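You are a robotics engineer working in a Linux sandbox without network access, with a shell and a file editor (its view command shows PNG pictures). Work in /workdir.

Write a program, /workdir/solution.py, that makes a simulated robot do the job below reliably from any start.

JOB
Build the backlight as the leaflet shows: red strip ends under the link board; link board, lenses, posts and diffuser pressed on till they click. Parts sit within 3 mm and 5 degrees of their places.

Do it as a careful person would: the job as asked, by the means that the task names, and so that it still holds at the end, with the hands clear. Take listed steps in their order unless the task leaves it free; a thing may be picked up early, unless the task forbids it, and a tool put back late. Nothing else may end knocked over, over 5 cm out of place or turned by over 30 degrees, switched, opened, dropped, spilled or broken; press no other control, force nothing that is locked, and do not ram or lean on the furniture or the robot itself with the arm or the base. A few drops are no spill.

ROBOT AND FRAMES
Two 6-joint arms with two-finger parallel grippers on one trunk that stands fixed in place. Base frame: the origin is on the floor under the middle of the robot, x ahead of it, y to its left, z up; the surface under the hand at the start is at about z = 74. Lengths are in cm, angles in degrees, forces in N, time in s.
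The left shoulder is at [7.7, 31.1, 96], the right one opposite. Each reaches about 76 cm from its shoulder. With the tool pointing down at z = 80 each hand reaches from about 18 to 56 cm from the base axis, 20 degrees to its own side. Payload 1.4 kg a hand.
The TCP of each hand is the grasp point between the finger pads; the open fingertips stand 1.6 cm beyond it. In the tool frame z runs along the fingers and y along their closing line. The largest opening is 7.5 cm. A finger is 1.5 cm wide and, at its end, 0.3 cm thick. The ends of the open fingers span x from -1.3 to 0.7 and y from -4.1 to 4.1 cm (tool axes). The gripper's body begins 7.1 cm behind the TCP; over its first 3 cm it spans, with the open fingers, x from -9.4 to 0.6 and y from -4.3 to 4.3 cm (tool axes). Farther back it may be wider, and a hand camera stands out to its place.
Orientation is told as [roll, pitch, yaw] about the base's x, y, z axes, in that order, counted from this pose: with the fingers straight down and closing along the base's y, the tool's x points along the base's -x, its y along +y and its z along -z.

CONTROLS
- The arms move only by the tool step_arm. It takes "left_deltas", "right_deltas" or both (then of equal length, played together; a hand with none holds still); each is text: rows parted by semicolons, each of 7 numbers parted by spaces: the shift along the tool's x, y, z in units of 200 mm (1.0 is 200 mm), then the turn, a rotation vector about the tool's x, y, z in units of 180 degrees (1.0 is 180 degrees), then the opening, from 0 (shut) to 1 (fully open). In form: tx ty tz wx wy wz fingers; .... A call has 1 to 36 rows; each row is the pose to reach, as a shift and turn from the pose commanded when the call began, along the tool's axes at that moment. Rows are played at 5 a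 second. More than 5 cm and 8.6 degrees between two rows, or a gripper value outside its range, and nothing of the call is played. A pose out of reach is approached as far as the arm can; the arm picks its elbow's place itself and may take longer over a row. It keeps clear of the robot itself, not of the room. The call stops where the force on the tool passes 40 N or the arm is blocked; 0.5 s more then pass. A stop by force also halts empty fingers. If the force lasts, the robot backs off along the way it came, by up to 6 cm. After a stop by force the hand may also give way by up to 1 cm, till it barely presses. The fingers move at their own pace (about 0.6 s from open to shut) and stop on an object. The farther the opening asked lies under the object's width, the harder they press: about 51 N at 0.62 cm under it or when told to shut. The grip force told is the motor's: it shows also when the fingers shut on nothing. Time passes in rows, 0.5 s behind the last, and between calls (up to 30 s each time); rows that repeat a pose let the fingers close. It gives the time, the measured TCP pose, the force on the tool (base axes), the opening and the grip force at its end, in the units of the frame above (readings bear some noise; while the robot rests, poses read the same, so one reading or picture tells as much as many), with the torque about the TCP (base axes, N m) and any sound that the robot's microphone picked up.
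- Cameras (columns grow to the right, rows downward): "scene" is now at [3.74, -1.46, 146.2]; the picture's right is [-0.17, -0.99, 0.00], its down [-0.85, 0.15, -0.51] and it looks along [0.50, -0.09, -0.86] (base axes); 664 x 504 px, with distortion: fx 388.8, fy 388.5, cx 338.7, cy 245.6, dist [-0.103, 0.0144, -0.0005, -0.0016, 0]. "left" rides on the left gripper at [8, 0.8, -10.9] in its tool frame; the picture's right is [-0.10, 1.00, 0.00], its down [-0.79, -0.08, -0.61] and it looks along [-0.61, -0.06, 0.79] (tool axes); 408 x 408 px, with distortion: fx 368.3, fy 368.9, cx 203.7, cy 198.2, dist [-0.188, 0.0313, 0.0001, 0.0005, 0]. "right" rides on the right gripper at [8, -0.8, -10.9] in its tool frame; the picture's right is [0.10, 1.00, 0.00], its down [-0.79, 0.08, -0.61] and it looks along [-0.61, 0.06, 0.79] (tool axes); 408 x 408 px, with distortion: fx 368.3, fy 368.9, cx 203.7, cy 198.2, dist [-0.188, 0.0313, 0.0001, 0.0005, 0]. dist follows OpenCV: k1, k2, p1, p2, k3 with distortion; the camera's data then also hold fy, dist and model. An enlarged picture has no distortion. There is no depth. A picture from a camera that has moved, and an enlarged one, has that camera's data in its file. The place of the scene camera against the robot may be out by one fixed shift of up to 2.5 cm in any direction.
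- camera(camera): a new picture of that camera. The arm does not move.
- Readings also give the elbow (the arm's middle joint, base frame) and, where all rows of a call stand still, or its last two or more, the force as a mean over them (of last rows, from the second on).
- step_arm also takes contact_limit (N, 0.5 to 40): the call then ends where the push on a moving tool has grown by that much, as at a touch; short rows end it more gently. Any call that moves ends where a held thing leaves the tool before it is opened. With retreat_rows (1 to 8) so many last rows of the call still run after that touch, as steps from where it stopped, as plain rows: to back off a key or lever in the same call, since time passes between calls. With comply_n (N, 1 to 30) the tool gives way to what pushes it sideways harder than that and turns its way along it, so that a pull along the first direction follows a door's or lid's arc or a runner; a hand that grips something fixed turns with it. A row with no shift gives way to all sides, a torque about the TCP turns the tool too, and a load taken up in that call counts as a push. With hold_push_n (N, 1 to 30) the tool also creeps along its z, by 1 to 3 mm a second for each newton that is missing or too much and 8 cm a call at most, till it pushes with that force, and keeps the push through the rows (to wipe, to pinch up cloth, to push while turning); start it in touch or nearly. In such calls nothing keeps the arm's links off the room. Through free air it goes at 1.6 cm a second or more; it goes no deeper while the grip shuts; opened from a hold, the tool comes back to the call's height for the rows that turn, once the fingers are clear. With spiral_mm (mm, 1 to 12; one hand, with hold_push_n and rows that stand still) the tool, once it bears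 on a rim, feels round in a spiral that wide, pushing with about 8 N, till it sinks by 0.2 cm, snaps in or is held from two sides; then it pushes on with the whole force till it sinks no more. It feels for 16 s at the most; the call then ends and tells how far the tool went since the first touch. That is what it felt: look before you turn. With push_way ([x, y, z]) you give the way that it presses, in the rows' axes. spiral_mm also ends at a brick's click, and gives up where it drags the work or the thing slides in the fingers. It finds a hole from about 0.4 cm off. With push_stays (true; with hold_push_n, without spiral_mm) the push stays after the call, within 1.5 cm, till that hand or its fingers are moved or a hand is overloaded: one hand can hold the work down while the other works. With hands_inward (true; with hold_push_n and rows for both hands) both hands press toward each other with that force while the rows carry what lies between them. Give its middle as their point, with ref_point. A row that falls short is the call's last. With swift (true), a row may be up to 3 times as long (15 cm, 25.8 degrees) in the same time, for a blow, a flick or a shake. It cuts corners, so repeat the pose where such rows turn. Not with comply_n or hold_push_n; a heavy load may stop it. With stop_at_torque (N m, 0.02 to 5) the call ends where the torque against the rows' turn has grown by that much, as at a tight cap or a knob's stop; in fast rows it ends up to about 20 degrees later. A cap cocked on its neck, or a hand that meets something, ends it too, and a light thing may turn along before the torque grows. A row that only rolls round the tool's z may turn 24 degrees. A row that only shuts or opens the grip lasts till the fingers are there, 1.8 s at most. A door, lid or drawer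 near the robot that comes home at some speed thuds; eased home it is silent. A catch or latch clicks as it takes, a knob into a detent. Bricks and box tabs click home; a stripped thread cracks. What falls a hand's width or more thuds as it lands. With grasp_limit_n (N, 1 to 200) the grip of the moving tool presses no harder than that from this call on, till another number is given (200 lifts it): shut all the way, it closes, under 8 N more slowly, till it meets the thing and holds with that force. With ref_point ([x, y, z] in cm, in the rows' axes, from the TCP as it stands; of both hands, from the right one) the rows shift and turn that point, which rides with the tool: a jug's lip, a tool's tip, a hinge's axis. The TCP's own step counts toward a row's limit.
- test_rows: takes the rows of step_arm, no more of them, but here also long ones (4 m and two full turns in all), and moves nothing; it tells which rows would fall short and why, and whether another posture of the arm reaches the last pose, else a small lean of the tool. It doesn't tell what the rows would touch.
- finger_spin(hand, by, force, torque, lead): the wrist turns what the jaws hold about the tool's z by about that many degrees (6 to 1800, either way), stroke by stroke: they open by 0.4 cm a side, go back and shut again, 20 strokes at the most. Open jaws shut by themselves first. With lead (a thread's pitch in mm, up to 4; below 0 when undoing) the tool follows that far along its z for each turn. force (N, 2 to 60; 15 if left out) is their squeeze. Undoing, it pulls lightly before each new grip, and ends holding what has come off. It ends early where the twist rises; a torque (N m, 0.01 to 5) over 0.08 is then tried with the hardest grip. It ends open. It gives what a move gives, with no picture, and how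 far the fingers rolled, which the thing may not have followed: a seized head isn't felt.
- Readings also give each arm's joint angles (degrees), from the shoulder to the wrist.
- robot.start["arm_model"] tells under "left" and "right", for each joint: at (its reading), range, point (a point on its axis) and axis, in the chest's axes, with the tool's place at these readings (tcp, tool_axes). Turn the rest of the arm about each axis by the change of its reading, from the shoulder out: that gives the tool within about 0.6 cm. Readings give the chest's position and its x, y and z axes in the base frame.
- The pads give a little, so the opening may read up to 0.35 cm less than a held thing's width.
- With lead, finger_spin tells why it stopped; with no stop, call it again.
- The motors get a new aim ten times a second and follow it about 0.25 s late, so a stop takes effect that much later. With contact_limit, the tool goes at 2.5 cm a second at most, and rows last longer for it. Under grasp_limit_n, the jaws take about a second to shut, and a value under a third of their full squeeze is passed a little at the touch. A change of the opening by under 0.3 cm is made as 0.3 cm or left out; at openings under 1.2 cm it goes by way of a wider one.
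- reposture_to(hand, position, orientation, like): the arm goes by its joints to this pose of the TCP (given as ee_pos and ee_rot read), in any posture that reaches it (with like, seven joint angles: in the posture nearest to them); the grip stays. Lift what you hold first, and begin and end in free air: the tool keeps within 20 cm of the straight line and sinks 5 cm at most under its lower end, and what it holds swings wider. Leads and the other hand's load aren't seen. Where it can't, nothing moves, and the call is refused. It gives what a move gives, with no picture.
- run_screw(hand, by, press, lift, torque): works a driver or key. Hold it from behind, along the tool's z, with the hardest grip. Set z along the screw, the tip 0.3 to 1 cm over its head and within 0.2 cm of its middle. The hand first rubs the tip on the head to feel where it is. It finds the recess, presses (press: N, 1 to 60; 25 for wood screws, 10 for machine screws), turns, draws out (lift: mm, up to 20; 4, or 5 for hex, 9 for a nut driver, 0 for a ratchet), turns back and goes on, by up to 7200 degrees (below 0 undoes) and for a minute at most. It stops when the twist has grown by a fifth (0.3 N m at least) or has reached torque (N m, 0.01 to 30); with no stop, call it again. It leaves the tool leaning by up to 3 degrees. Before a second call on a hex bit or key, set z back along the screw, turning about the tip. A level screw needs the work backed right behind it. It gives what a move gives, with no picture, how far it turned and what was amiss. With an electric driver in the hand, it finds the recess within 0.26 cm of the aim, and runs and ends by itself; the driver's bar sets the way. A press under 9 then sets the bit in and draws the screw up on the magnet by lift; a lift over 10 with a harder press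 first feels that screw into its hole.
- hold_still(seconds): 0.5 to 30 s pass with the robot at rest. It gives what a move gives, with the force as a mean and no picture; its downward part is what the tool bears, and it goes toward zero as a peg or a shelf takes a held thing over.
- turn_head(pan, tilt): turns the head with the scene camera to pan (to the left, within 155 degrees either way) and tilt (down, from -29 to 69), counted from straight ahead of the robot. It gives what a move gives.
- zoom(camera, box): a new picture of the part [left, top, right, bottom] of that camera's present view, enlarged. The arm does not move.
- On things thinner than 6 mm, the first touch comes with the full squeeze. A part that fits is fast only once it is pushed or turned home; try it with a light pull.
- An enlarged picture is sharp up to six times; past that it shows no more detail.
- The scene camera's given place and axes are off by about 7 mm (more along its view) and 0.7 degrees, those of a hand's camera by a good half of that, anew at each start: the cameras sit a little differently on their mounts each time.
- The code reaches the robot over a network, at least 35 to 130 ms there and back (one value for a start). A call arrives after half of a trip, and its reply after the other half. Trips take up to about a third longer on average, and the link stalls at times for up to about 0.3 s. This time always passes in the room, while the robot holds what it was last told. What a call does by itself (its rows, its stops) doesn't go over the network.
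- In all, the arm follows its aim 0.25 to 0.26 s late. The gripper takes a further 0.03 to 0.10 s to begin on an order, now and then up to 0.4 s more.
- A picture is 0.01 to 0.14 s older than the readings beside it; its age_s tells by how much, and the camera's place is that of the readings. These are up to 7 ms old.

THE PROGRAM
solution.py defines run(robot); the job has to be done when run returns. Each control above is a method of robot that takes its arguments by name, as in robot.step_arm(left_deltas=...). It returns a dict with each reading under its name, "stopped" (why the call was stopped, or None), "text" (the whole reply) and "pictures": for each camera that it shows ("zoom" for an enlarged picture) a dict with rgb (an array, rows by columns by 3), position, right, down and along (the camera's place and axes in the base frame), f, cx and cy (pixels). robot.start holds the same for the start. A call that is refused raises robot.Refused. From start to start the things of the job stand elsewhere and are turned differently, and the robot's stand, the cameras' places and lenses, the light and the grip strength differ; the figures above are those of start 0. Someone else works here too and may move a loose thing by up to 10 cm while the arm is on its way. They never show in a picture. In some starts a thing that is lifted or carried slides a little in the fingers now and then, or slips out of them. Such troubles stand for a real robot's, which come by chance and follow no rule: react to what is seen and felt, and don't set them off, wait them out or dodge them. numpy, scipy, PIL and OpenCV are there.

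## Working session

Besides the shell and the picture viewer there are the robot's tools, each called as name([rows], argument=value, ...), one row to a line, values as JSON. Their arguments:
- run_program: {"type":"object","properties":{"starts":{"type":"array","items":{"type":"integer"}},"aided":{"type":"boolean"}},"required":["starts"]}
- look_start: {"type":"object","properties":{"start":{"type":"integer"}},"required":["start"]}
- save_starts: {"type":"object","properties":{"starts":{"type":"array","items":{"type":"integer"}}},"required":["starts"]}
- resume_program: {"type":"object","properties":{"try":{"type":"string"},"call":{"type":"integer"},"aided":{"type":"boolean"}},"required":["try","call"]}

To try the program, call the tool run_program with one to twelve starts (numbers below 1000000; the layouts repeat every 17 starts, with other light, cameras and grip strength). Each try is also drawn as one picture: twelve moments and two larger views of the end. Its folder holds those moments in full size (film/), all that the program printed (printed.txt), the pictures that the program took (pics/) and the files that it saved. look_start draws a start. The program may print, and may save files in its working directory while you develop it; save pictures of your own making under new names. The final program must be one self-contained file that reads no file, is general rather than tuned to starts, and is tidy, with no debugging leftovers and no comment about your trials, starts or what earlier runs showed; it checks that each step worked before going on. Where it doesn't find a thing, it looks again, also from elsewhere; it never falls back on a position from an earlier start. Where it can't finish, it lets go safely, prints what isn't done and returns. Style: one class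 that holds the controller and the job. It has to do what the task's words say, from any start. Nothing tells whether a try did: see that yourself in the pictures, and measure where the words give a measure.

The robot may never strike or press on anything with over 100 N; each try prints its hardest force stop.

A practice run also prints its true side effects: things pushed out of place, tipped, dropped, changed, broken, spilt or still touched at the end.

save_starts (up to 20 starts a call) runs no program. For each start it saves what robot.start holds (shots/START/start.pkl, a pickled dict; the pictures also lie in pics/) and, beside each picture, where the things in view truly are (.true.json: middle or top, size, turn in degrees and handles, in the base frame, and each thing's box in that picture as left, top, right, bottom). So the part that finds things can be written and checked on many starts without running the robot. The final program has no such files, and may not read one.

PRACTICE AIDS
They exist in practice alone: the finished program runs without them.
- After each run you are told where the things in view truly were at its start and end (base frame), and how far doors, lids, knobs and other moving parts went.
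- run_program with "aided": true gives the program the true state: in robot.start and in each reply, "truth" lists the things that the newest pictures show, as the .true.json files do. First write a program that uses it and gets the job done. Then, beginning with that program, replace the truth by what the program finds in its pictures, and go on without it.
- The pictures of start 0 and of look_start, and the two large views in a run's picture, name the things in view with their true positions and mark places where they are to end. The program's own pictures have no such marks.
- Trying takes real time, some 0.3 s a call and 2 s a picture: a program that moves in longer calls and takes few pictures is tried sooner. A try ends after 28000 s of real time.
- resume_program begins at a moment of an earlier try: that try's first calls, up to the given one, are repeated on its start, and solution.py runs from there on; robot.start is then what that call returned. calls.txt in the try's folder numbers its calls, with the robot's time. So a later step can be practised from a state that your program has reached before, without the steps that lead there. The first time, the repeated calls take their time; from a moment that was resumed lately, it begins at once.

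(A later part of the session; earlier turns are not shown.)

run_program(starts=[143,144,145,146,147,148,149,150,151,152,153,154], aided=false)

```text
start 143: the program ran to its end; ended at 1650 s after 927 calls; force stops 0; side effects: none; picture: runs/041_start143/film.png
truly, at the start (base frame, cm): backlight pan middle [46.8, -10.6, 75.6], turned -80.0 degrees; light strip middle [25.3, 31.0, 74.9], turned 99.0 degrees; light strip middle [32.0, 24.3, 75.6], turned -97.0 degrees; link board middle [45.7, 26.9, 75.1], turned 23.0 degrees; frosted lens middle [58.4, 7.1, 74.5], turned 75.0 degrees; frosted lens middle [46.2, 17.9, 75.1], turned 36.0 degrees; frosted lens middle [55.8, 44.2, 74.5], turned 122.0 degrees; frosted lens middle [28.8, -9.2, 74.5], turned 160.0 degrees; frosted lens middle [46.3, 36.5, 74.5], turned 113.0 degrees; frosted lens middle [40.4, 38.3, 74.5], turned -176.0 degrees; frosted lens middle [71.1, 19.4, 74.5], turned -155.0 degrees; frosted lens middle [32.8, 5.2, 74.5], turned 167.0 degrees; support post middle [38.0, 18.9, 75.2], turned -94.0 degrees; support post middle [25.9, 0.1, 74.6], turned 11.0 degrees; framed diffuser middle [47.4, -45.3, 75.0], turned 85.0 degrees; strip rest middle [29.3, 24.7, 74.6], turned -98.0 degrees
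truly, at the end (base frame, cm): backlight pan middle [46.6, -10.6, 75.6], turned -80.0 degrees; light strip middle [42.5, -11.2, 75.4], turned -80.0 degrees; light strip middle [50.8, -9.9, 75.4], turned -80.0 degrees; link board middle [44.8, 0.1, 76.3], turned 100.0 degrees; frosted lens middle [43.2, -15.6, 75.8], turned 39.0 degrees; frosted lens middle [41.5, -5.3, 75.8], turned 15.0 degrees; frosted lens middle [42.3, -10.4, 75.8], turned 56.0 degrees; frosted lens middle [50.6, -9.1, 75.8], turned 153.0 degrees; frosted lens middle [52.4, -19.3, 75.8], turned 47.0 degrees; frosted lens middle [51.5, -14.2, 75.8], turned 67.0 degrees; frosted lens middle [44.1, -20.7, 75.8], turned 107.0 degrees; frosted lens middle [49.8, -3.9, 75.8], turned 146.0 degrees; support post middle [45.8, -5.6, 75.8], turned 11.0 degrees; support post middle [23.5, -57.3, 74.6], turned 150.0 degrees; support post middle [46.9, -12.3, 75.8], turned 50.0 degrees; framed diffuser middle [47.4, -45.3, 75.0], turned 85.0 degrees
  85 s  the right arm stopped: stopped in row 6 (right hand): the held thing left the tool; the commanded pose is now the measured one
 398 s  the fingers missed the lens
 858 s  the right arm stopped: stopped in row 7 (right hand): the held thing left the tool; the commanded pose is now the measured one
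 900 s  the post does not come down on the table
 907 s  the right arm stopped: stopped in row 8 (right hand): the held thing left the tool; the commanded pose is now the measured one
 981 s  the post has turned in the fingers
1234 s  no post can be reached
1437 s  no post can be reached
1637 s  no post can be reached
1640 s  gave up on a post
1650 s  not done: post, diffuser, the diffuser's click

start 144: the program ran to its end; ended at 1019 s after 664 calls; force stops 0; side effects: none; picture: runs/041_start144/film.png
truly, at the start (base frame, cm): backlight pan middle [46.5, -20.1, 75.6], turned 5.0 degrees; light strip middle [29.3, 15.8, 75.4], turned -91.0 degrees; light strip middle [23.8, 16.3, 74.9], turned -94.0 degrees; link board middle [51.0, 6.8, 75.1], turned 18.0 degrees; frosted lens middle [41.3, 19.7, 74.9], turned 10.0 degrees; frosted lens middle [49.0, 18.2, 75.1], turned 86.0 degrees; frosted lens middle [23.2, -16.4, 74.5], turned -60.0 degrees; frosted lens middle [49.4, 29.9, 74.5], turned -95.0 degrees; frosted lens middle [55.2, 18.1, 75.1], turned -116.0 degrees; frosted lens middle [35.4, 29.6, 74.5], turned -122.0 degrees; frosted lens middle [37.7, 12.8, 74.5], turned -11.0 degrees; frosted lens middle [42.1, 34.5, 74.5], turned 80.0 degrees; support post middle [57.4, 6.3, 74.7], turned 45.0 degrees; support post middle [62.9, 15.0, 74.6], turned 33.0 degrees; support post middle [68.1, 24.4, 74.6], turned -31.0 degrees; framed diffuser middle [53.1, -54.3, 75.0], turned -110.0 degrees
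truly, at the end (base frame, cm): backlight pan middle [44.9, -14.2, 75.6], turned 4.0 degrees; light strip middle [44.6, -10.0, 75.4], turned 4.0 degrees; link board middle [34.1, -15.0, 76.3], turned 4.0 degrees; frosted lens middle [38.6, -10.5, 75.8], turned -71.0 degrees; frosted lens middle [43.8, -10.1, 75.8], turned -37.0 degrees; support post middle [39.9, -14.6, 75.8], turned -37.0 degrees; support post middle [53.4, -13.6, 75.8], turned -3.0 degrees; framed diffuser middle [44.9, -14.2, 77.4], turned 4.0 degrees; strip rest middle [30.1, 11.0, 74.6], turned -91.0 degrees
 253 s  the left arm stopped: stopped in row 7 (left hand): the arm was blocked; the commanded pose is now the measured one
1019 s  the backlight is built

start 145: the program ran to its end; ended at 1048 s after 698 calls; force stops 0; side effects: none; picture: runs/041_start145/film.png
truly, at the start (base frame, cm): backlight pan middle [44.7, -23.7, 75.6], turned -91.0 degrees; light strip middle [37.1, 6.6, 75.3], turned 96.0 degrees; light strip middle [46.1, 29.8, 74.4], turned 175.0 degrees; link board middle [29.4, -19.7, 74.5], turned -11.0 degrees; frosted lens middle [48.1, 0.6, 75.1], turned 178.0 degrees; frosted lens middle [32.3, -9.8, 74.5], turned -53.0 degrees; frosted lens middle [44.4, 20.4, 75.1], turned -79.0 degrees; frosted lens middle [54.1, -7.2, 74.5], turned -29.0 degrees; frosted lens middle [53.7, 23.6, 74.9], turned -74.0 degrees; frosted lens middle [65.2, 7.2, 74.5], turned -83.0 degrees; frosted lens middle [64.6, -13.5, 74.5], turned 158.0 degrees; frosted lens middle [27.0, 13.6, 74.5], turned 16.0 degrees; support post middle [72.5, 17.2, 74.6], turned 39.0 degrees; support post middle [44.4, -2.2, 74.8], turned -105.0 degrees; support post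 middle [59.3, -16.2, 74.6], turned 152.0 degrees; framed diffuser middle [53.1, -54.0, 75.0], turned -86.0 degrees
truly, at the end (base frame, cm): backlight pan middle [44.5, -23.8, 75.6], turned -91.0 degrees; light strip middle [48.7, -23.9, 75.4], turned -92.0 degrees; light strip middle [40.3, -23.7, 75.4], turned -91.0 degrees; link board middle [44.8, -13.0, 76.3], turned -91.0 degrees; frosted lens middle [40.2, -28.1, 75.8], turned -157.0 degrees; frosted lens middle [48.5, -33.5, 75.8], turned -61.0 degrees; frosted lens middle [40.5, -17.7, 75.8], turned 129.0 degrees; frosted lens middle [40.1, -33.3, 75.8], turned 155.0 degrees; frosted lens middle [40.3, -22.9, 75.8], turned 156.0 degrees; frosted lens middle [48.6, -28.3, 75.8], turned 13.0 degrees; support post middle [44.3, -32.4, 75.8], turned -52.0 degrees; support post middle [44.5, -25.6, 75.8], turned -179.0 degrees; framed diffuser middle [44.5, -23.8, 77.4], turned 89.0 degrees; strip rest middle [35.5, 11.1, 74.6], turned -89.0 degrees
1048 s  the backlight is built

start 146: the program ran to its end; ended at 1066 s after 735 calls; force stops 0; side effects: none; picture: runs/041_start146/film.png
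truly, at the start (base frame, cm): backlight pan middle [41.2, -19.4, 75.6], turned 1.0 degrees; light strip middle [35.0, 21.3, 75.6], turned -88.0 degrees; light strip middle [40.6, 21.4, 75.6], turned -81.0 degrees; link board middle [61.2, 14.3, 75.0], turned -118.0 degrees; frosted lens middle [46.1, 23.9, 75.1], turned 12.0 degrees; frosted lens middle [63.0, 0.6, 74.5], turned 4.0 degrees; frosted lens middle [58.2, 32.5, 75.1], turned 161.0 degrees; frosted lens middle [76.3, 15.0, 74.5], turned -72.0 degrees; frosted lens middle [48.1, 9.2, 75.1], turned 64.0 degrees; frosted lens middle [41.7, 3.0, 74.5], turned 165.0 degrees; frosted lens middle [47.3, 39.8, 74.5], turned -1.0 degrees; frosted lens middle [29.4, 36.8, 74.5], turned 44.0 degrees; support post middle [28.3, 18.9, 74.6], turned -70.0 degrees; support post middle [48.4, -4.8, 74.6], turned -1.0 degrees; support post middle [72.6, 27.0, 74.6], turned -130.0 degrees; framed diffuser middle [50.5, -52.9, 75.0], turned -22.0 degrees
truly, at the end (base frame, cm): backlight pan middle [41.2, -19.4, 75.6], turned 1.0 degrees; light strip middle [41.0, -15.2, 75.4], turned 1.0 degrees; link board middle [30.4, -19.6, 76.3], turned -179.0 degrees; frosted lens middle [35.0, -15.3, 75.8], turned 136.0 degrees; support post middle [49.8, -19.2, 75.8], turned -133.0 degrees; framed diffuser middle [41.2, -19.4, 77.4], turned 1.0 degrees; strip rest middle [37.7, 21.4, 74.6], turned -88.0 degrees; parts board middle [52.5, 20.8, 74.3], turned -90.0 degrees
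1066 s  the backlight is built

start 147: the program ran to its end; ended at 1078 s after 776 calls; force stops 0; side effects: none; picture: runs/041_start147/film.png
truly, at the start (base frame, cm): backlight pan middle [40.4, -13.5, 75.6], turned -86.0 degrees; light strip middle [21.3, 9.4, 75.4], turned 78.0 degrees; light strip middle [28.2, 21.4, 75.6], turned -89.0 degrees; link board middle [21.9, -21.3, 74.5], turned 48.0 degrees; frosted lens middle [52.8, 5.8, 74.5], turned 149.0 degrees; frosted lens middle [34.9, 4.1, 74.5], turned 86.0 degrees; frosted lens middle [33.5, 15.7, 74.5], turned 70.0 degrees; frosted lens middle [49.8, 17.3, 75.1], turned -35.0 degrees; frosted lens middle [42.4, 40.2, 74.5], turned 48.0 degrees; frosted lens middle [53.2, -4.5, 74.5], turned 39.0 degrees; frosted lens middle [41.2, 25.0, 75.1], turned -135.0 degrees; frosted lens middle [32.3, 41.1, 74.5], turned -100.0 degrees; support post middle [61.7, 37.8, 74.6], turned 10.0 degrees; support post middle [36.5, 20.2, 75.2], turned 138.0 degrees; support post middle [54.3, 13.7, 74.6], turned -142.0 degrees; framed diffuser middle [43.9, -44.9, 75.0], turned -90.0 degrees
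truly, at the end (base frame, cm): backlight pan middle [40.3, -13.5, 75.6], turned -86.0 degrees; light strip middle [36.1, -13.8, 75.4], turned -86.0 degrees; light strip middle [44.5, -13.2, 75.4], turned -86.0 degrees; link board middle [39.5, -2.8, 76.3], turned 94.0 degrees; frosted lens middle [44.1, -7.2, 75.8], turned 60.0 degrees; frosted lens middle [44.8, -17.6, 75.8], turned 59.0 degrees; frosted lens middle [44.5, -12.4, 75.8], turned 58.0 degrees; frosted lens middle [35.7, -7.8, 75.8], turned 169.0 degrees; support post middle [40.9, -22.1, 75.8], turned -15.0 degrees; support post middle [39.9, -8.5, 75.8], turned 74.0 degrees; framed diffuser middle [40.3, -13.5, 77.4], turned 94.0 degrees; strip rest middle [25.5, 21.4, 74.6], turned -89.0 degrees; parts board middle [42.5, 21.0, 74.3], turned -90.0 degrees
 204 s  the board came down beside its place
 230 s  the board came down beside its place
 653 s  the right arm stopped: stopped in row 5 (right hand): the held thing left the tool; the commanded pose is now the measured one
 750 s  a pose is out of the left arm's reach
 765 s  a pose is out of the left arm's reach
 904 s  a pose is out of the left arm's reach
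 918 s  a pose is out of the left arm's reach
1078 s  the backlight is built

start 148: the program ran to its end; ended at 967 s after 674 calls; force stops 0; side effects: none; picture: runs/041_start148/film.png
truly, at the start (base frame, cm): backlight pan middle [45.2, -0.9, 75.6], turned -96.0 degrees; light strip middle [31.6, 30.1, 75.6], turned -80.0 degrees; light strip middle [41.9, 33.5, 74.8], turned -115.0 degrees; link board middle [61.4, 16.3, 74.9], turned 43.0 degrees; frosted lens middle [37.5, 16.3, 74.5], turned -52.0 degrees; frosted lens middle [67.4, 30.3, 74.5], turned -34.0 degrees; frosted lens middle [42.7, 49.0, 74.5], turned 154.0 degrees; frosted lens middle [29.9, 7.6, 74.5], turned -68.0 degrees; frosted lens middle [74.1, 23.6, 74.5], turned 110.0 degrees; frosted lens middle [74.4, 38.8, 74.5], turned -151.0 degrees; frosted lens middle [58.6, 8.8, 74.5], turned -26.0 degrees; frosted lens middle [57.0, 53.6, 74.5], turned -9.0 degrees; support post middle [56.5, 24.4, 75.2], turned -82.0 degrees; support post middle [53.1, 27.2, 75.2], turned 12.0 degrees; framed diffuser middle [46.0, -37.8, 75.0], turned 170.0 degrees; strip rest middle [34.2, 30.6, 74.6], turned -80.0 degrees
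truly, at the end (base frame, cm): backlight pan middle [44.9, -0.9, 75.6], turned -95.0 degrees; light strip middle [49.1, -1.2, 75.4], turned -95.0 degrees; light strip middle [40.7, -0.5, 75.4], turned -95.0 degrees; frosted lens middle [48.7, -5.6, 75.8], turned -87.0 degrees; frosted lens middle [40.8, 0.3, 75.8], turned -83.0 degrees; frosted lens middle [49.1, -0.4, 75.8], turned -75.0 degrees; frosted lens middle [39.9, -10.1, 75.8], turned 175.0 degrees; frosted lens middle [41.2, 5.5, 75.8], turned -74.0 degrees; support post middle [44.1, -9.4, 75.8], turned -52.0 degrees; support post middle [45.3, 4.1, 75.8], turned 74.0 degrees; support post middle [44.7, -2.6, 75.8], turned 127.0 degrees; framed diffuser middle [44.9, -0.9, 77.4], turned -95.0 degrees; strip rest middle [34.1, 30.6, 74.6], turned -80.0 degrees; parts board middle [51.8, 31.1, 74.3], turned -88.0 degrees
 191 s  the left arm stopped: stopped in row 5 (left hand): the arm was blocked (hand on something outside); the commanded pose is now the measured one
 192 s  the board did not click
 532 s  the lens does not lie as it did
 967 s  the backlight is built

start 149: the program ran to its end; ended at 947 s after 646 calls; force stops 0; side effects: none; picture: runs/041_start149/film.png
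truly, at the start (base frame, cm): backlight pan middle [44.7, -22.2, 75.6], turned 94.0 degrees; light strip middle [31.2, 4.9, 75.6], turned -89.0 degrees; light strip middle [36.6, 5.0, 75.6], turned -89.0 degrees; link board middle [46.3, 5.2, 75.1], turned -25.0 degrees; frosted lens middle [52.0, 9.1, 75.1], turned 66.0 degrees; frosted lens middle [62.5, 19.1, 74.5], turned -171.0 degrees; frosted lens middle [53.1, -4.9, 74.5], turned -93.0 degrees; frosted lens middle [31.1, -12.3, 74.5], turned -144.0 degrees; frosted lens middle [67.6, 20.7, 74.5], turned 26.0 degrees; frosted lens middle [42.2, 16.7, 74.5], turned 60.0 degrees; frosted lens middle [56.8, 22.3, 75.1], turned 49.0 degrees; frosted lens middle [61.0, -12.4, 74.5], turned 179.0 degrees; support post middle [64.6, -6.2, 74.6], turned 160.0 degrees; support post middle [67.9, 0.5, 74.6], turned -89.0 degrees; support post middle [41.7, 23.5, 74.6], turned -23.0 degrees; framed diffuser middle [48.8, -57.2, 75.0], turned 1.0 degrees
truly, at the end (base frame, cm): backlight pan middle [44.5, -22.2, 75.6], turned 95.0 degrees; support post middle [43.8, -13.7, 75.8], turned 81.0 degrees; framed diffuser middle [44.5, -22.2, 77.4], turned 95.0 degrees
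 947 s  the backlight is built

start 150: the program ran to its end; ended at 950 s after 661 calls; force stops 0; side effects: none; picture: runs/041_start150/film.png
truly, at the start (base frame, cm): backlight pan middle [42.2, -15.2, 75.6], turned 21.0 degrees; light strip middle [30.2, 27.8, 75.1], turned -55.0 degrees; light strip middle [43.7, 47.7, 74.4], turned 152.0 degrees; link board middle [47.3, 10.7, 74.9], turned 38.0 degrees; frosted lens middle [53.7, 33.9, 75.1], turned 165.0 degrees; frosted lens middle [54.5, 1.5, 74.5], turned 43.0 degrees; frosted lens middle [26.9, 2.1, 74.5], turned -39.0 degrees; frosted lens middle [57.9, 30.7, 74.5], turned 67.0 degrees; frosted lens middle [47.2, 32.6, 75.1], turned 44.0 degrees; frosted lens middle [71.9, 23.2, 74.5], turned 36.0 degrees; frosted lens middle [53.8, 17.9, 75.1], turned 63.0 degrees; frosted lens middle [48.5, 25.4, 75.1], turned 27.0 degrees; support post middle [34.1, 11.9, 74.6], turned -76.0 degrees; support post middle [55.6, 11.3, 74.6], turned 8.0 degrees; support post middle [40.7, 33.4, 75.2], turned -84.0 degrees; framed diffuser middle [46.8, -44.9, 75.0], turned -148.0 degrees
truly, at the end (base frame, cm): backlight pan middle [42.2, -15.2, 75.6], turned 21.0 degrees; light strip middle [43.6, -19.2, 75.4], turned 21.0 degrees; link board middle [32.0, -19.0, 76.3], turned -159.0 degrees; frosted lens middle [39.9, -11.6, 75.8], turned 110.0 degrees; frosted lens middle [49.6, -7.9, 75.8], turned 48.0 degrees; frosted lens middle [35.0, -13.4, 75.8], turned -34.0 degrees; frosted lens middle [47.7, -17.6, 75.8], turned -17.0 degrees; frosted lens middle [42.8, -19.5, 75.8], turned -42.0 degrees; frosted lens middle [52.6, -15.8, 75.8], turned -50.0 degrees; frosted lens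 middle [38.0, -21.3, 75.8], turned 8.0 degrees; frosted lens middle [44.8, -9.7, 75.8], turned -13.0 degrees; support post middle [43.8, -14.6, 75.8], turned -19.0 degrees; support post middle [37.5, -17.0, 75.8], turned 16.0 degrees; support post middle [50.2, -12.2, 75.8], turned 109.0 degrees; framed diffuser middle [42.2, -15.2, 77.4], turned -159.0 degrees; strip rest middle [30.3, 26.2, 74.6], turned -89.0 degrees
 950 s  the backlight is built

start 151: the program ran to its end; ended at 973 s after 731 calls; force stops 0; side effects: none; picture: runs/041_start151/film.png
truly, at the start (base frame, cm): backlight pan middle [42.4, -26.4, 75.6], turned -159.0 degrees; light strip middle [30.7, 12.0, 75.6], turned -84.0 degrees; light strip middle [36.0, 12.6, 75.6], turned -84.0 degrees; link board middle [60.7, 26.1, 74.9], turned 167.0 degrees; frosted lens middle [42.2, 17.5, 74.5], turned 80.0 degrees; frosted lens middle [51.6, -5.8, 74.5], turned -83.0 degrees; frosted lens middle [60.5, -16.4, 74.5], turned 86.0 degrees; frosted lens middle [46.0, -8.2, 74.5], turned 116.0 degrees; frosted lens middle [55.8, 23.2, 75.1], turned -170.0 degrees; frosted lens middle [54.2, 6.3, 75.1], turned -66.0 degrees; frosted lens middle [56.1, -5.3, 74.5], turned 27.0 degrees; frosted lens middle [31.7, -6.7, 74.5], turned -66.0 degrees; support post middle [44.6, 30.0, 74.6], turned 155.0 degrees; support post middle [65.1, 11.0, 74.6], turned -52.0 degrees; support post middle [36.4, -9.1, 74.6], turned -67.0 degrees; framed diffuser middle [64.7, -57.6, 75.0], turned -47.0 degrees
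truly, at the end (base frame, cm): backlight pan middle [42.3, -26.4, 75.6], turned -160.0 degrees; light strip middle [43.7, -30.4, 75.4], turned -160.0 degrees; link board middle [52.4, -22.6, 76.3], turned 20.0 degrees; frosted lens middle [39.6, -31.9, 75.8], turned -123.0 degrees; frosted lens middle [49.4, -28.3, 75.8], turned 106.0 degrees; frosted lens middle [34.7, -33.7, 75.8], turned 32.0 degrees; frosted lens middle [44.5, -30.1, 75.8], turned -87.0 degrees; support post middle [34.2, -29.4, 75.8], turned 87.0 degrees; support post middle [40.6, -27.0, 75.8], turned 132.0 degrees; support post middle [47.0, -24.6, 75.8], turned 11.0 degrees; framed diffuser middle [42.3, -26.4, 77.4], turned 20.0 degrees; strip rest middle [33.3, 12.3, 74.6], turned -84.0 degrees
 137 s  the strip came down beside its place
 253 s  the lens does not lie as it did
 310 s  the right arm stopped: stopped in row 4 (right hand): the held thing left the tool; the commanded pose is now the measured one
 386 s  the lens came down beside its place
 700 s  the post does not come down on the table
 711 s  the post does not come down on the table
 723 s  the post does not come down on the table
 741 s  the left arm stopped: stopped in row 32 (left hand): the held thing left the tool; the commanded pose is now the measured one
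 973 s  the backlight is built

start 152: the program ran to its end; ended at 1194 s after 774 calls; force stops 0; side effects: none; picture: runs/041_start152/film.png
truly, at the start (base frame, cm): backlight pan middle [30.7, -21.2, 75.6], turned 158.0 degrees; light strip middle [23.0, 15.8, 75.6], turned -91.0 degrees; link board middle [28.3, 10.3, 74.5], turned -5.0 degrees; frosted lens middle [54.2, 33.8, 74.5], turned -91.0 degrees; frosted lens middle [54.7, 18.4, 74.5], turned -149.0 degrees; frosted lens middle [49.3, 18.4, 74.5], turned -145.0 degrees; frosted lens middle [39.5, 21.4, 75.1], turned -20.0 degrees; frosted lens middle [46.6, -1.2, 74.5], turned -132.0 degrees; frosted lens middle [26.0, 38.3, 74.5], turned -64.0 degrees; frosted lens middle [60.0, 17.9, 74.5], turned -35.0 degrees; frosted lens middle [23.9, 1.7, 74.5], turned 176.0 degrees; support post middle [34.7, 4.9, 75.2], turned 40.0 degrees; support post middle [54.3, 5.3, 74.6], turned 127.0 degrees; support post middle [46.4, 32.6, 74.6], turned 71.0 degrees; framed diffuser middle [31.0, -57.1, 75.0], turned -126.0 degrees; leaflet middle [63.8, -21.6, 87.3], turned -90.0 degrees
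truly, at the end (base frame, cm): backlight pan middle [30.5, -21.3, 75.6], turned 159.0 degrees; light strip middle [32.0, -17.4, 75.4], turned 159.0 degrees; light strip middle [28.9, -25.2, 75.4], turned 159.0 degrees; link board middle [40.6, -25.3, 76.3], turned -21.0 degrees; frosted lens middle [24.8, -23.6, 75.8], turned 130.0 degrees; frosted lens middle [29.7, -25.5, 75.8], turned -146.0 degrees; frosted lens middle [34.5, -27.4, 75.8], turned 176.0 degrees; frosted lens middle [32.7, -17.7, 75.8], turned -102.0 degrees; frosted lens middle [27.9, -15.8, 75.8], turned 102.0 degrees; support post middle [22.5, -18.2, 75.8], turned -46.0 degrees; support post middle [28.8, -20.6, 75.8], turned 0.0 degrees; framed diffuser middle [30.5, -21.3, 77.4], turned -21.0 degrees; strip rest middle [20.3, 15.7, 74.6], turned -90.0 degrees; parts board middle [37.5, 16.0, 74.3], turned -90.0 degrees
 281 s  the right arm stopped: stopped in row 6 (right hand): the held thing left the tool; the commanded pose is now the measured one
 540 s  the left arm stopped: stopped in row 6 (left hand): the held thing left the tool; the commanded pose is now the measured one
 721 s  the left arm stopped: stopped in row 18 (left hand): the held thing left the tool; the commanded pose is now the measured one
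1116 s  a pose is out of the right arm's reach
1193 s  the backlight is built

start 153: the program ran to its end; ended at 997 s after 695 calls; force stops 0; side effects: none; picture: runs/041_start153/film.png
truly, at the start (base frame, cm): backlight pan middle [42.7, -17.6, 75.6], turned -15.0 degrees; light strip middle [32.3, 11.0, 75.6], turned -90.0 degrees; light strip middle [37.7, 11.0, 75.6], turned -90.0 degrees; link board middle [70.8, 15.1, 74.5], turned 36.0 degrees; frosted lens middle [57.1, 23.9, 75.0], turned 65.0 degrees; frosted lens middle [37.7, 31.3, 74.5], turned -84.0 degrees; frosted lens middle [44.7, 30.5, 74.5], turned -111.0 degrees; frosted lens middle [33.2, -3.1, 74.5], turned 101.0 degrees; frosted lens middle [50.4, 14.7, 75.1], turned -47.0 degrees; frosted lens middle [65.1, 3.8, 74.5], turned -104.0 degrees; frosted lens middle [43.8, 14.0, 74.5], turned 173.0 degrees; frosted lens middle [61.7, -8.0, 74.5], turned 40.0 degrees; support post middle [36.4, 27.5, 74.6], turned -21.0 degrees; support post middle [50.2, 27.4, 74.6], turned -57.0 degrees; support post middle [43.4, 8.8, 74.6], turned 104.0 degrees; framed diffuser middle [43.4, -49.9, 75.0], turned -121.0 degrees
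truly, at the end (base frame, cm): backlight pan middle [42.6, -17.5, 75.6], turned -15.0 degrees; light strip middle [41.5, -21.5, 75.4], turned -15.0 degrees; link board middle [32.2, -14.7, 76.3], turned 165.0 degrees; frosted lens middle [45.7, -22.7, 75.8], turned -84.0 degrees; frosted lens middle [40.7, -21.3, 75.8], turned -175.0 degrees; frosted lens middle [35.7, -19.9, 75.8], turned -172.0 degrees; frosted lens middle [38.0, -11.9, 75.8], turned 86.0 degrees; frosted lens middle [43.0, -13.2, 75.8], turned -78.0 degrees; frosted lens middle [50.7, -24.1, 75.8], turned -165.0 degrees; frosted lens middle [48.0, -14.6, 75.8], turned 172.0 degrees; frosted lens middle [53.0, -16.0, 75.8], turned 24.0 degrees; support post middle [44.4, -18.0, 75.8], turned 7.0 degrees; support post middle [37.8, -16.2, 75.8], turned 36.0 degrees; support post middle [50.9, -19.8, 75.8], turned -49.0 degrees; framed diffuser middle [42.6, -17.5, 77.4], turned -15.0 degrees; strip rest middle [35.0, 11.0, 74.6], turned -90.0 degrees
 730 s  the post has turned in the fingers
 997 s  the backlight is built

start 154: the program ran to its end; ended at 799 s after 580 calls; force stops 0; side effects: none; picture: runs/041_start154/film.png
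truly, at the start (base frame, cm): backlight pan middle [45.2, -3.9, 75.6], turned -17.0 degrees; light strip middle [26.1, 5.5, 75.0], turned -85.0 degrees; light strip middle [21.7, 22.2, 74.4], turned -91.0 degrees; link board middle [38.6, 20.2, 74.8], turned -178.0 degrees; frosted lens middle [39.7, 45.3, 74.5], turned -127.0 degrees; frosted lens middle [58.2, 42.4, 74.5], turned -2.0 degrees; frosted lens middle [45.2, 11.1, 74.5], turned -94.0 degrees; frosted lens middle [37.1, 11.7, 74.5], turned 3.0 degrees; frosted lens middle [58.8, 12.5, 74.5], turned 85.0 degrees; frosted lens middle [65.1, 31.2, 74.5], turned 143.0 degrees; frosted lens middle [66.2, 26.7, 74.5], turned 110.0 degrees; frosted lens middle [32.3, 12.0, 74.5], turned -155.0 degrees; support post middle [61.5, 26.3, 74.6], turned 52.0 degrees; support post middle [37.5, 27.3, 74.6], turned -104.0 degrees; support post middle [60.3, 18.3, 74.6], turned 42.0 degrees; framed diffuser middle [50.0, -42.8, 75.0], turned 93.0 degrees
truly, at the end (base frame, cm): backlight pan middle [45.1, -3.9, 75.6], turned -17.0 degrees; light strip middle [46.4, 0.1, 75.4], turned -17.0 degrees; link board middle [34.8, -0.6, 76.3], turned -17.0 degrees; frosted lens middle [45.7, 0.4, 75.8], turned 0.0 degrees; frosted lens middle [40.7, 1.9, 75.8], turned -158.0 degrees; support post middle [53.4, -6.4, 75.8], turned -21.0 degrees; support post middle [40.4, -2.4, 75.8], turned 125.0 degrees; framed diffuser middle [45.1, -3.9, 77.4], turned 163.0 degrees; strip rest middle [30.0, 26.0, 74.6], turned -90.0 degrees; parts board middle [47.5, 26.0, 74.3], turned -90.0 degrees
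 390 s  the lens does not lie as it did
 799 s  the backlight is built
```

```bash
cd /workdir; md5sum solution.py dev/solution_041.py; python3 - <<'EOF'
import cv2,numpy as np
ims=[]
for s in range(143,155):
    im=cv2.imread('runs/041_start%d/film.png'%s)[600:1000,56:584].copy();cv2.putText(im,str(s),(8,30),0,1,(0,0,255),2);ims.append(im)
cv2.imwrite('/tmp/ends.png',np.vstack([np.hstack(ims[i:i+4]) for i in range(0,12,4)]))
EOF
grep -h -i -e 'force' runs/041_start1*/printed.txt | head
```

```text
250a7089e51f211ffc095773cd881630  solution.py
250a7089e51f211ffc095773cd881630  dev/solution_041.py
```

View /tmp/ends.png

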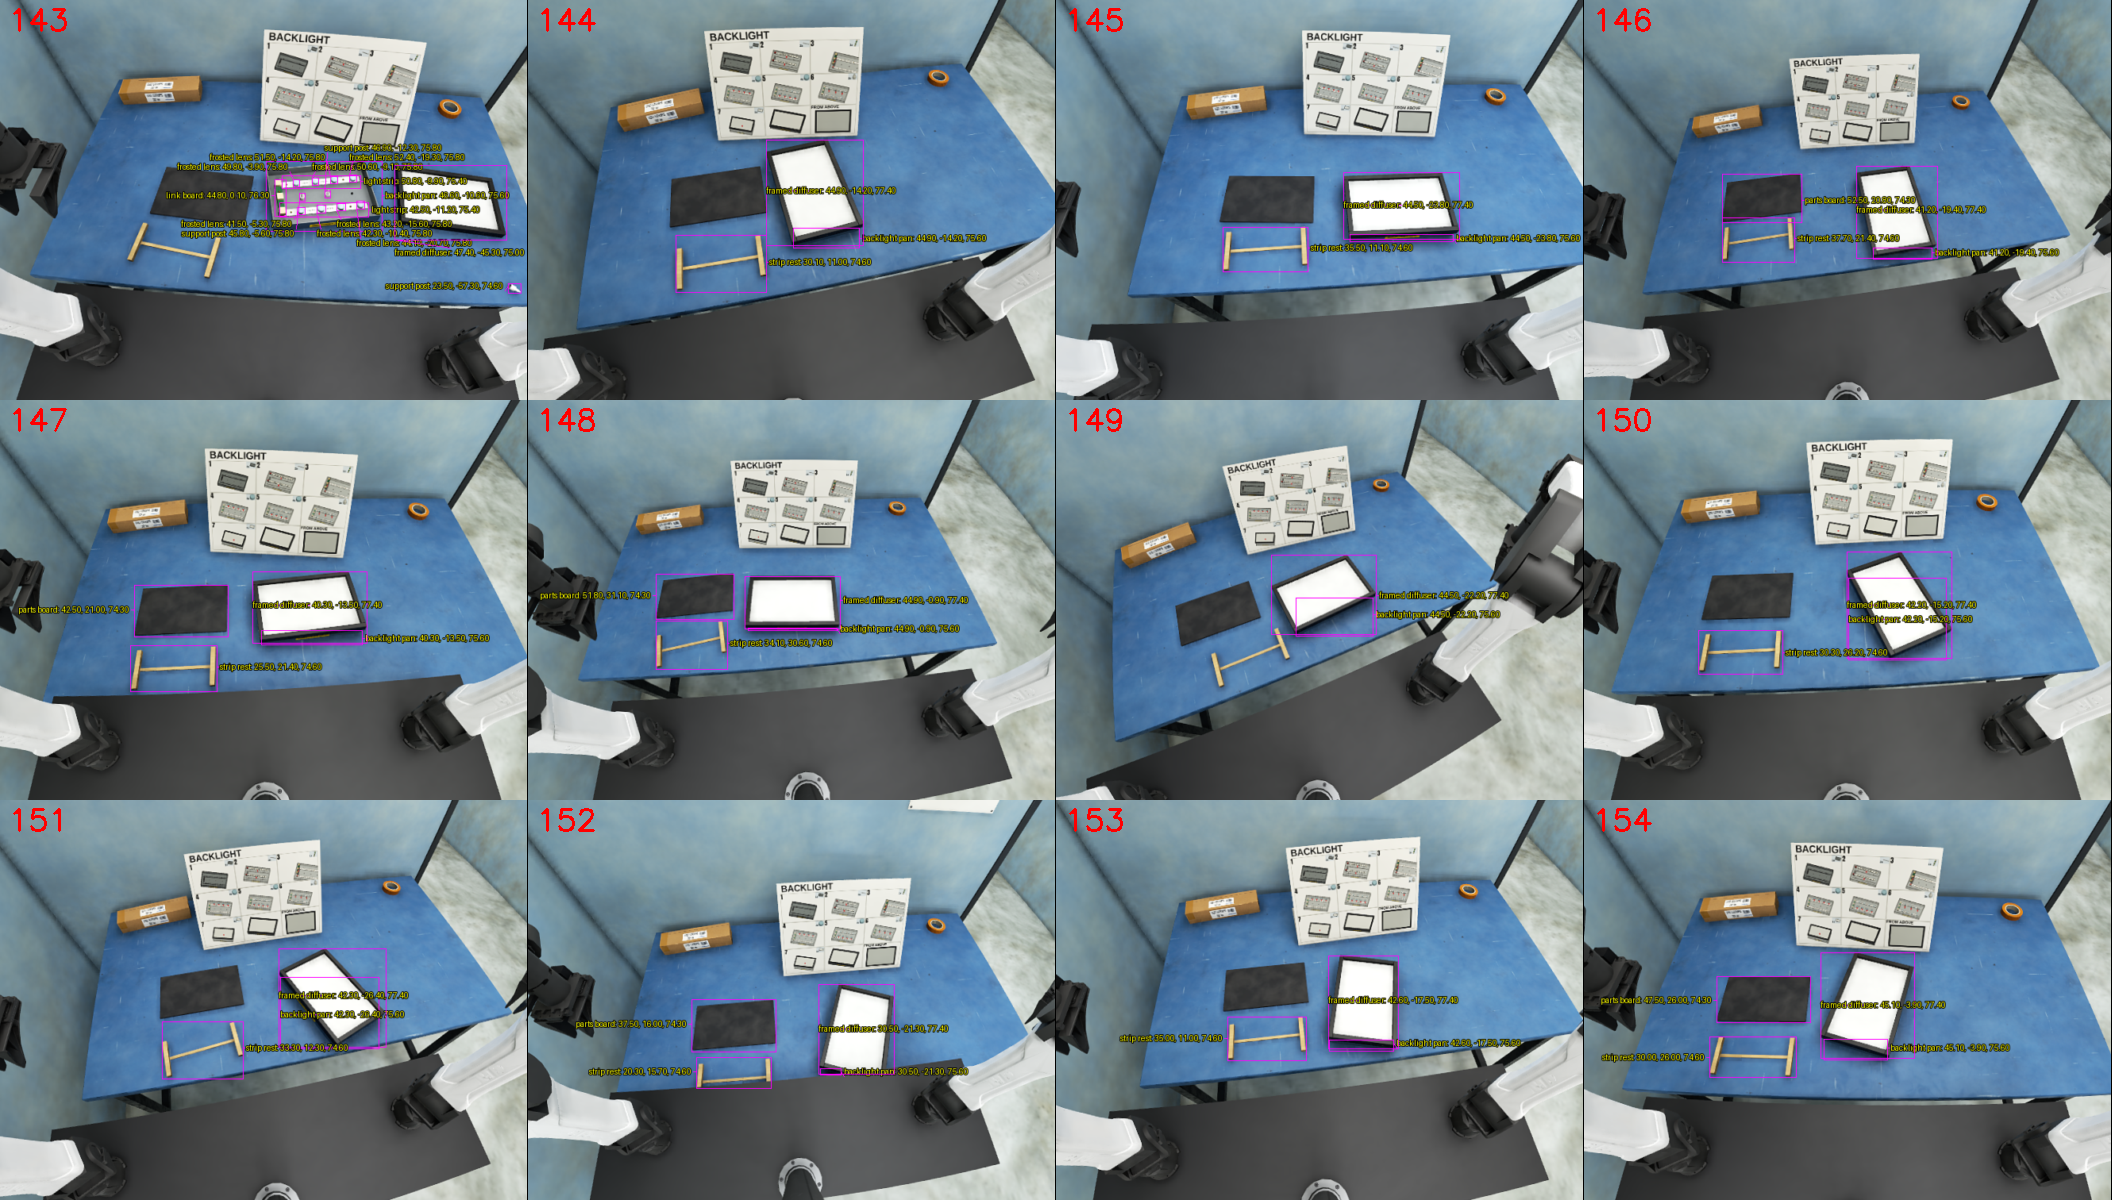

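```bash
cd /workdir; md5sum solution.py dev/solution_041.py; wc -l solution.py; ls; ls src; ls -d tries/* 2>/dev/null | tail -20
```

```text
250a7089e51f211ffc095773cd881630  solution.py
250a7089e51f211ffc095773cd881630  dev/solution_041.py
2275 solution.py
__pycache__
dev
dev.txt
pics
runs
shots
solution.py
src
start0
p1_geom.py
p2_models.py
p3_base.py
p4_find.py
p5_plan.py
p6_handle.py
p7_job.py
```

```bash
cd /workdir; ls runs | tail -20; ls runs/*041* 2>/dev/null | head -40
```

```text
038_start137
038_start138
038_start139
038_start140
038_start141
038_start142
039_start140
040_start140
041_start143
041_start144
041_start145
041_start146
041_start147
041_start148
041_start149
041_start150
041_start151
041_start152
041_start153
041_start154
runs/041_start143:
calls.txt
film
film.png
pics
printed.txt
solution.py

runs/041_start144:
calls.txt
film
film.png
pics
printed.txt
solution.py

runs/041_start145:
calls.txt
film
film.png
pics
printed.txt
solution.py

runs/041_start146:
calls.txt
film
film.png
pics
printed.txt
solution.py

runs/041_start147:
calls.txt
film
film.png
pics
printed.txt
solution.py
```

```bash
cd /workdir; wc -l src/*; cat src/p7_job.py
```

```text
   503 src/p1_geom.py
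   408 src/p2_models.py
   451 src/p3_base.py
   287 src/p4_find.py
   192 src/p5_plan.py
   308 src/p6_handle.py
   148 src/p7_job.py
  2297 total

    # ------------------------------------------------------------ the job

    def get_bearings(self):
        """Finds the things, and learns how arms and cameras truly stand."""
        self.call("turn_head", pan=float(self.robot.start["head pan, tilt"][0]), tilt=58)
        self.survey()
        for _ in range(3):
            seen = [self.calibrate(arm) for arm in self.arms.values()]
            if not self.survey() and all(seen):
                break
            for arm in self.arms.values():
                self.loosen(arm, JOINT_ERROR_SPREAD.ravel())
                self.loosen(arm.parent, BASE_SPREAD)
        self.oriented = True

    def recover(self):
        """After a mishap: frees the hands from the work, and notes a part that has been lost."""
        afresh = self.mishaps % 4 == 3    # when mishaps mount up, nothing is taken on trust
        for arm in self.arms.values():
            width = self.reply[arm.hand + "_width"]
            if arm.grasp and width < arm.grasp.width - 0.5:
                self.forget(arm.grasp.thing)
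                arm.grasp, self.up_to_date = None, False
            if not arm.grasp and arm.opening < width + 0.3:
                self.grip(arm, width + 0.8)
            low = carry(self.where(arm), self.bulk(arm))[:, 2].min()
            if low < TABLE + 4.2:
                self.lift(arm, TABLE + 4.8 - low)
            arm.aim_known &= self.lag(arm) < 1.6 and not afresh
        self.up_to_date &= not afresh

    def advance(self, seat):
        """Does the next thing that brings a part nearer to a seat."""
        if not self.up_to_date:
            self.survey()
        arm = self.holder()
        if arm:
            grasp = arm.grasp
            grasp.heights = self.heights()
            if self.best_turning([grasp]):
                return self.unload() if grasp.path is None else self.turn_over(arm)
            cost, turn = self.seat_plan(grasp, seat)
            cost += 100 * grasp.failed
            plan = self.best_rest(grasp, seat) if cost > self.detour else None
            self.log("holding", cost, plan and (plan.cost, plan.total, plan.flips, plan.rest[:3, 3]))
            if plan and plan.total + self.detour - DETOUR / 2 < cost:
                return self.put_down(arm, plan)
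            return self.install(arm, seat, turn) if np.isfinite(cost) else self.unload()
        if not self.loose(seat.kind):
            self.survey()
            self.search(seat.kind)
            self.mishaps += 4 * (not self.loose(seat.kind))
        options = self.candidates(seat.kind)
        grasp = self.best_turning(options) or self.best_grasp(options, seat)
        if not grasp or (grasp.cost > 9 and len(self.setbacks) % 3 == 2):    # a cramped grasp may keep failing
            plans = [plan for thing in ([grasp.thing] if grasp else self.loose(seat.kind))
                     for plan in self.drag_plans(thing)]
            if plans:
                return self.drag(min(plans, key=lambda plan: plan.cost))
        if grasp:
            self.log("pick", seat.kind, grasp.arm.hand, self.where(grasp.thing)[:3, 3], grasp.effort, grasp.total, grasp.width,
                     grasp.hold[:3, 3], angle((self.where(grasp.thing) @ grasp.hold)[:3, 2], -Z), grasp.thin)
            return self.pick(grasp)
        for thing in self.loose(seat.kind)[:1]:
            self.peer(self.where(thing)[:3, 3], next(self.rolls), thing)
        raise RuntimeError(f"no {seat.kind} can be reached")

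    def persist(self, what, done, step, *arguments):
        """Repeats a step, through some mishaps, till something is done."""
        self.setbacks, self.mishaps, self.detour = [], 0, DETOUR
        for _ in range(40):
            if not self.attempt(step, *arguments):
                self.mishaps += 1
                self.attempt(self.recover)
            if done():
                return
            if self.mishaps > 13:
                break
        raise RuntimeError(f"gave up on {what}")

    def fill(self, seat):
        self.persist(f"a {seat.kind}", lambda: seat.thing, self.advance, seat)

    def inspect(self):
        """Makes sure that the parts put in so far are on their places, before the next one covers them."""
        self.survey()
        picture = self.view_of_pan()
        self.observe(picture, self.pan)
        self.log("inspect", [(seat.kind[0], *(lambda f: (round(f.share, 2), f.count, round(f.surprise)) if f else ())(self.compare(picture, seat.thing))) for seat in self.seats if seat.thing])
        least = 0.7 if self.next_seat().kind == "board" else 0.4
        for seat in self.seats:
            if seat.thing and self.observe(picture, seat.thing, least=least) is False:
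                self.note(f"a {seat.kind} has left its place")
                self.forget(seat.thing)
                seat.thing, self.up_to_date = None, False

    def close_cover(self):
        """Presses the diffuser home: in its middle, else along its frame."""
        self.park_both()
        self.check_seat(self.seats[-1], self.view_of_pan())
        self.closed = any(self.press_on(spot) for spot in COVER_SPOTS)
        if not self.closed:
            raise RuntimeError("the diffuser did not click")

    def next_seat(self):
        return next((seat for seat in self.seats if not seat.thing), None)

    def assemble(self):
        self.persist("finding the things", lambda: self.oriented, self.get_bearings)
        for _ in range(len(self.seats) + 8):
            if self.next_seat() and self.next_seat().kind in ("board", "diffuser"):
                self.attempt(self.inspect)
            if self.next_seat():
                self.fill(self.next_seat())
            elif not self.attempt(self.close_cover):
                self.recover()
            if self.closed:
                return

    def unload(self):
        """Lays a part that is still in a hand on a free place, as it hangs in the fingers."""
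        arm = self.holder()
        if arm:
            thing, heights = arm.grasp.thing, self.heights()
            places = self.free_places(next(seat for seat in self.seats if seat.kind == thing.kind), heights)
            hanging = self.where(thing)[:3, :3]
            lengthwise = spin(-heading(hanging[:, int(thing.kind == "board")]) * Z) @ hanging
            tools = np.array([*(places.poses @ pose(axes=lengthwise) @ inverse(thing.local)), self.where(arm)])
            tools[:, 2, 3] -= clearance(heights, tools, self.bulk(arm))
            tool = tools[(self.visit_costs(arm, tools) + np.r_[places.costs, 100]).argmin()]
            self.go(arm, shifted(tool, APPROACH * Z))
            self.glide(arm, tool, free=False)
            self.let_go(arm, 1.2)
            self.forget(thing)
            self.up_to_date = False
            self.lift(arm)

    def build(self):
        self.attempt(self.assemble)
        for step in (self.recover, self.unload, self.recover, self.park_both):
            self.attempt(step)
        undone = [seat.kind for seat in self.seats if not seat.thing] + ["the diffuser's click"] * (not self.closed)
        self.note("not done: " + ", ".join(undone) if undone else "the backlight is built")


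def run(robot):
    Backlight(robot).build()
```

```bash
cd /workdir; for s in 143 144; do echo == $s; cut -c1-900 runs/041_start$s/printed.txt; done
```

```text
== 143
  85 s  the right arm stopped: stopped in row 6 (right hand): the held thing left the tool; the commanded pose is now the measured one
 398 s  the fingers missed the lens
 858 s  the right arm stopped: stopped in row 7 (right hand): the held thing left the tool; the commanded pose is now the measured one
 900 s  the post does not come down on the table
 907 s  the right arm stopped: stopped in row 8 (right hand): the held thing left the tool; the commanded pose is now the measured one
 981 s  the post has turned in the fingers
1234 s  no post can be reached
1437 s  no post can be reached
1637 s  no post can be reached
1640 s  gave up on a post
1650 s  not done: post, diffuser, the diffuser's click
== 144
 253 s  the left arm stopped: stopped in row 7 (left hand): the arm was blocked; the commanded pose is now the measured one
1019 s  the backlight is built
```

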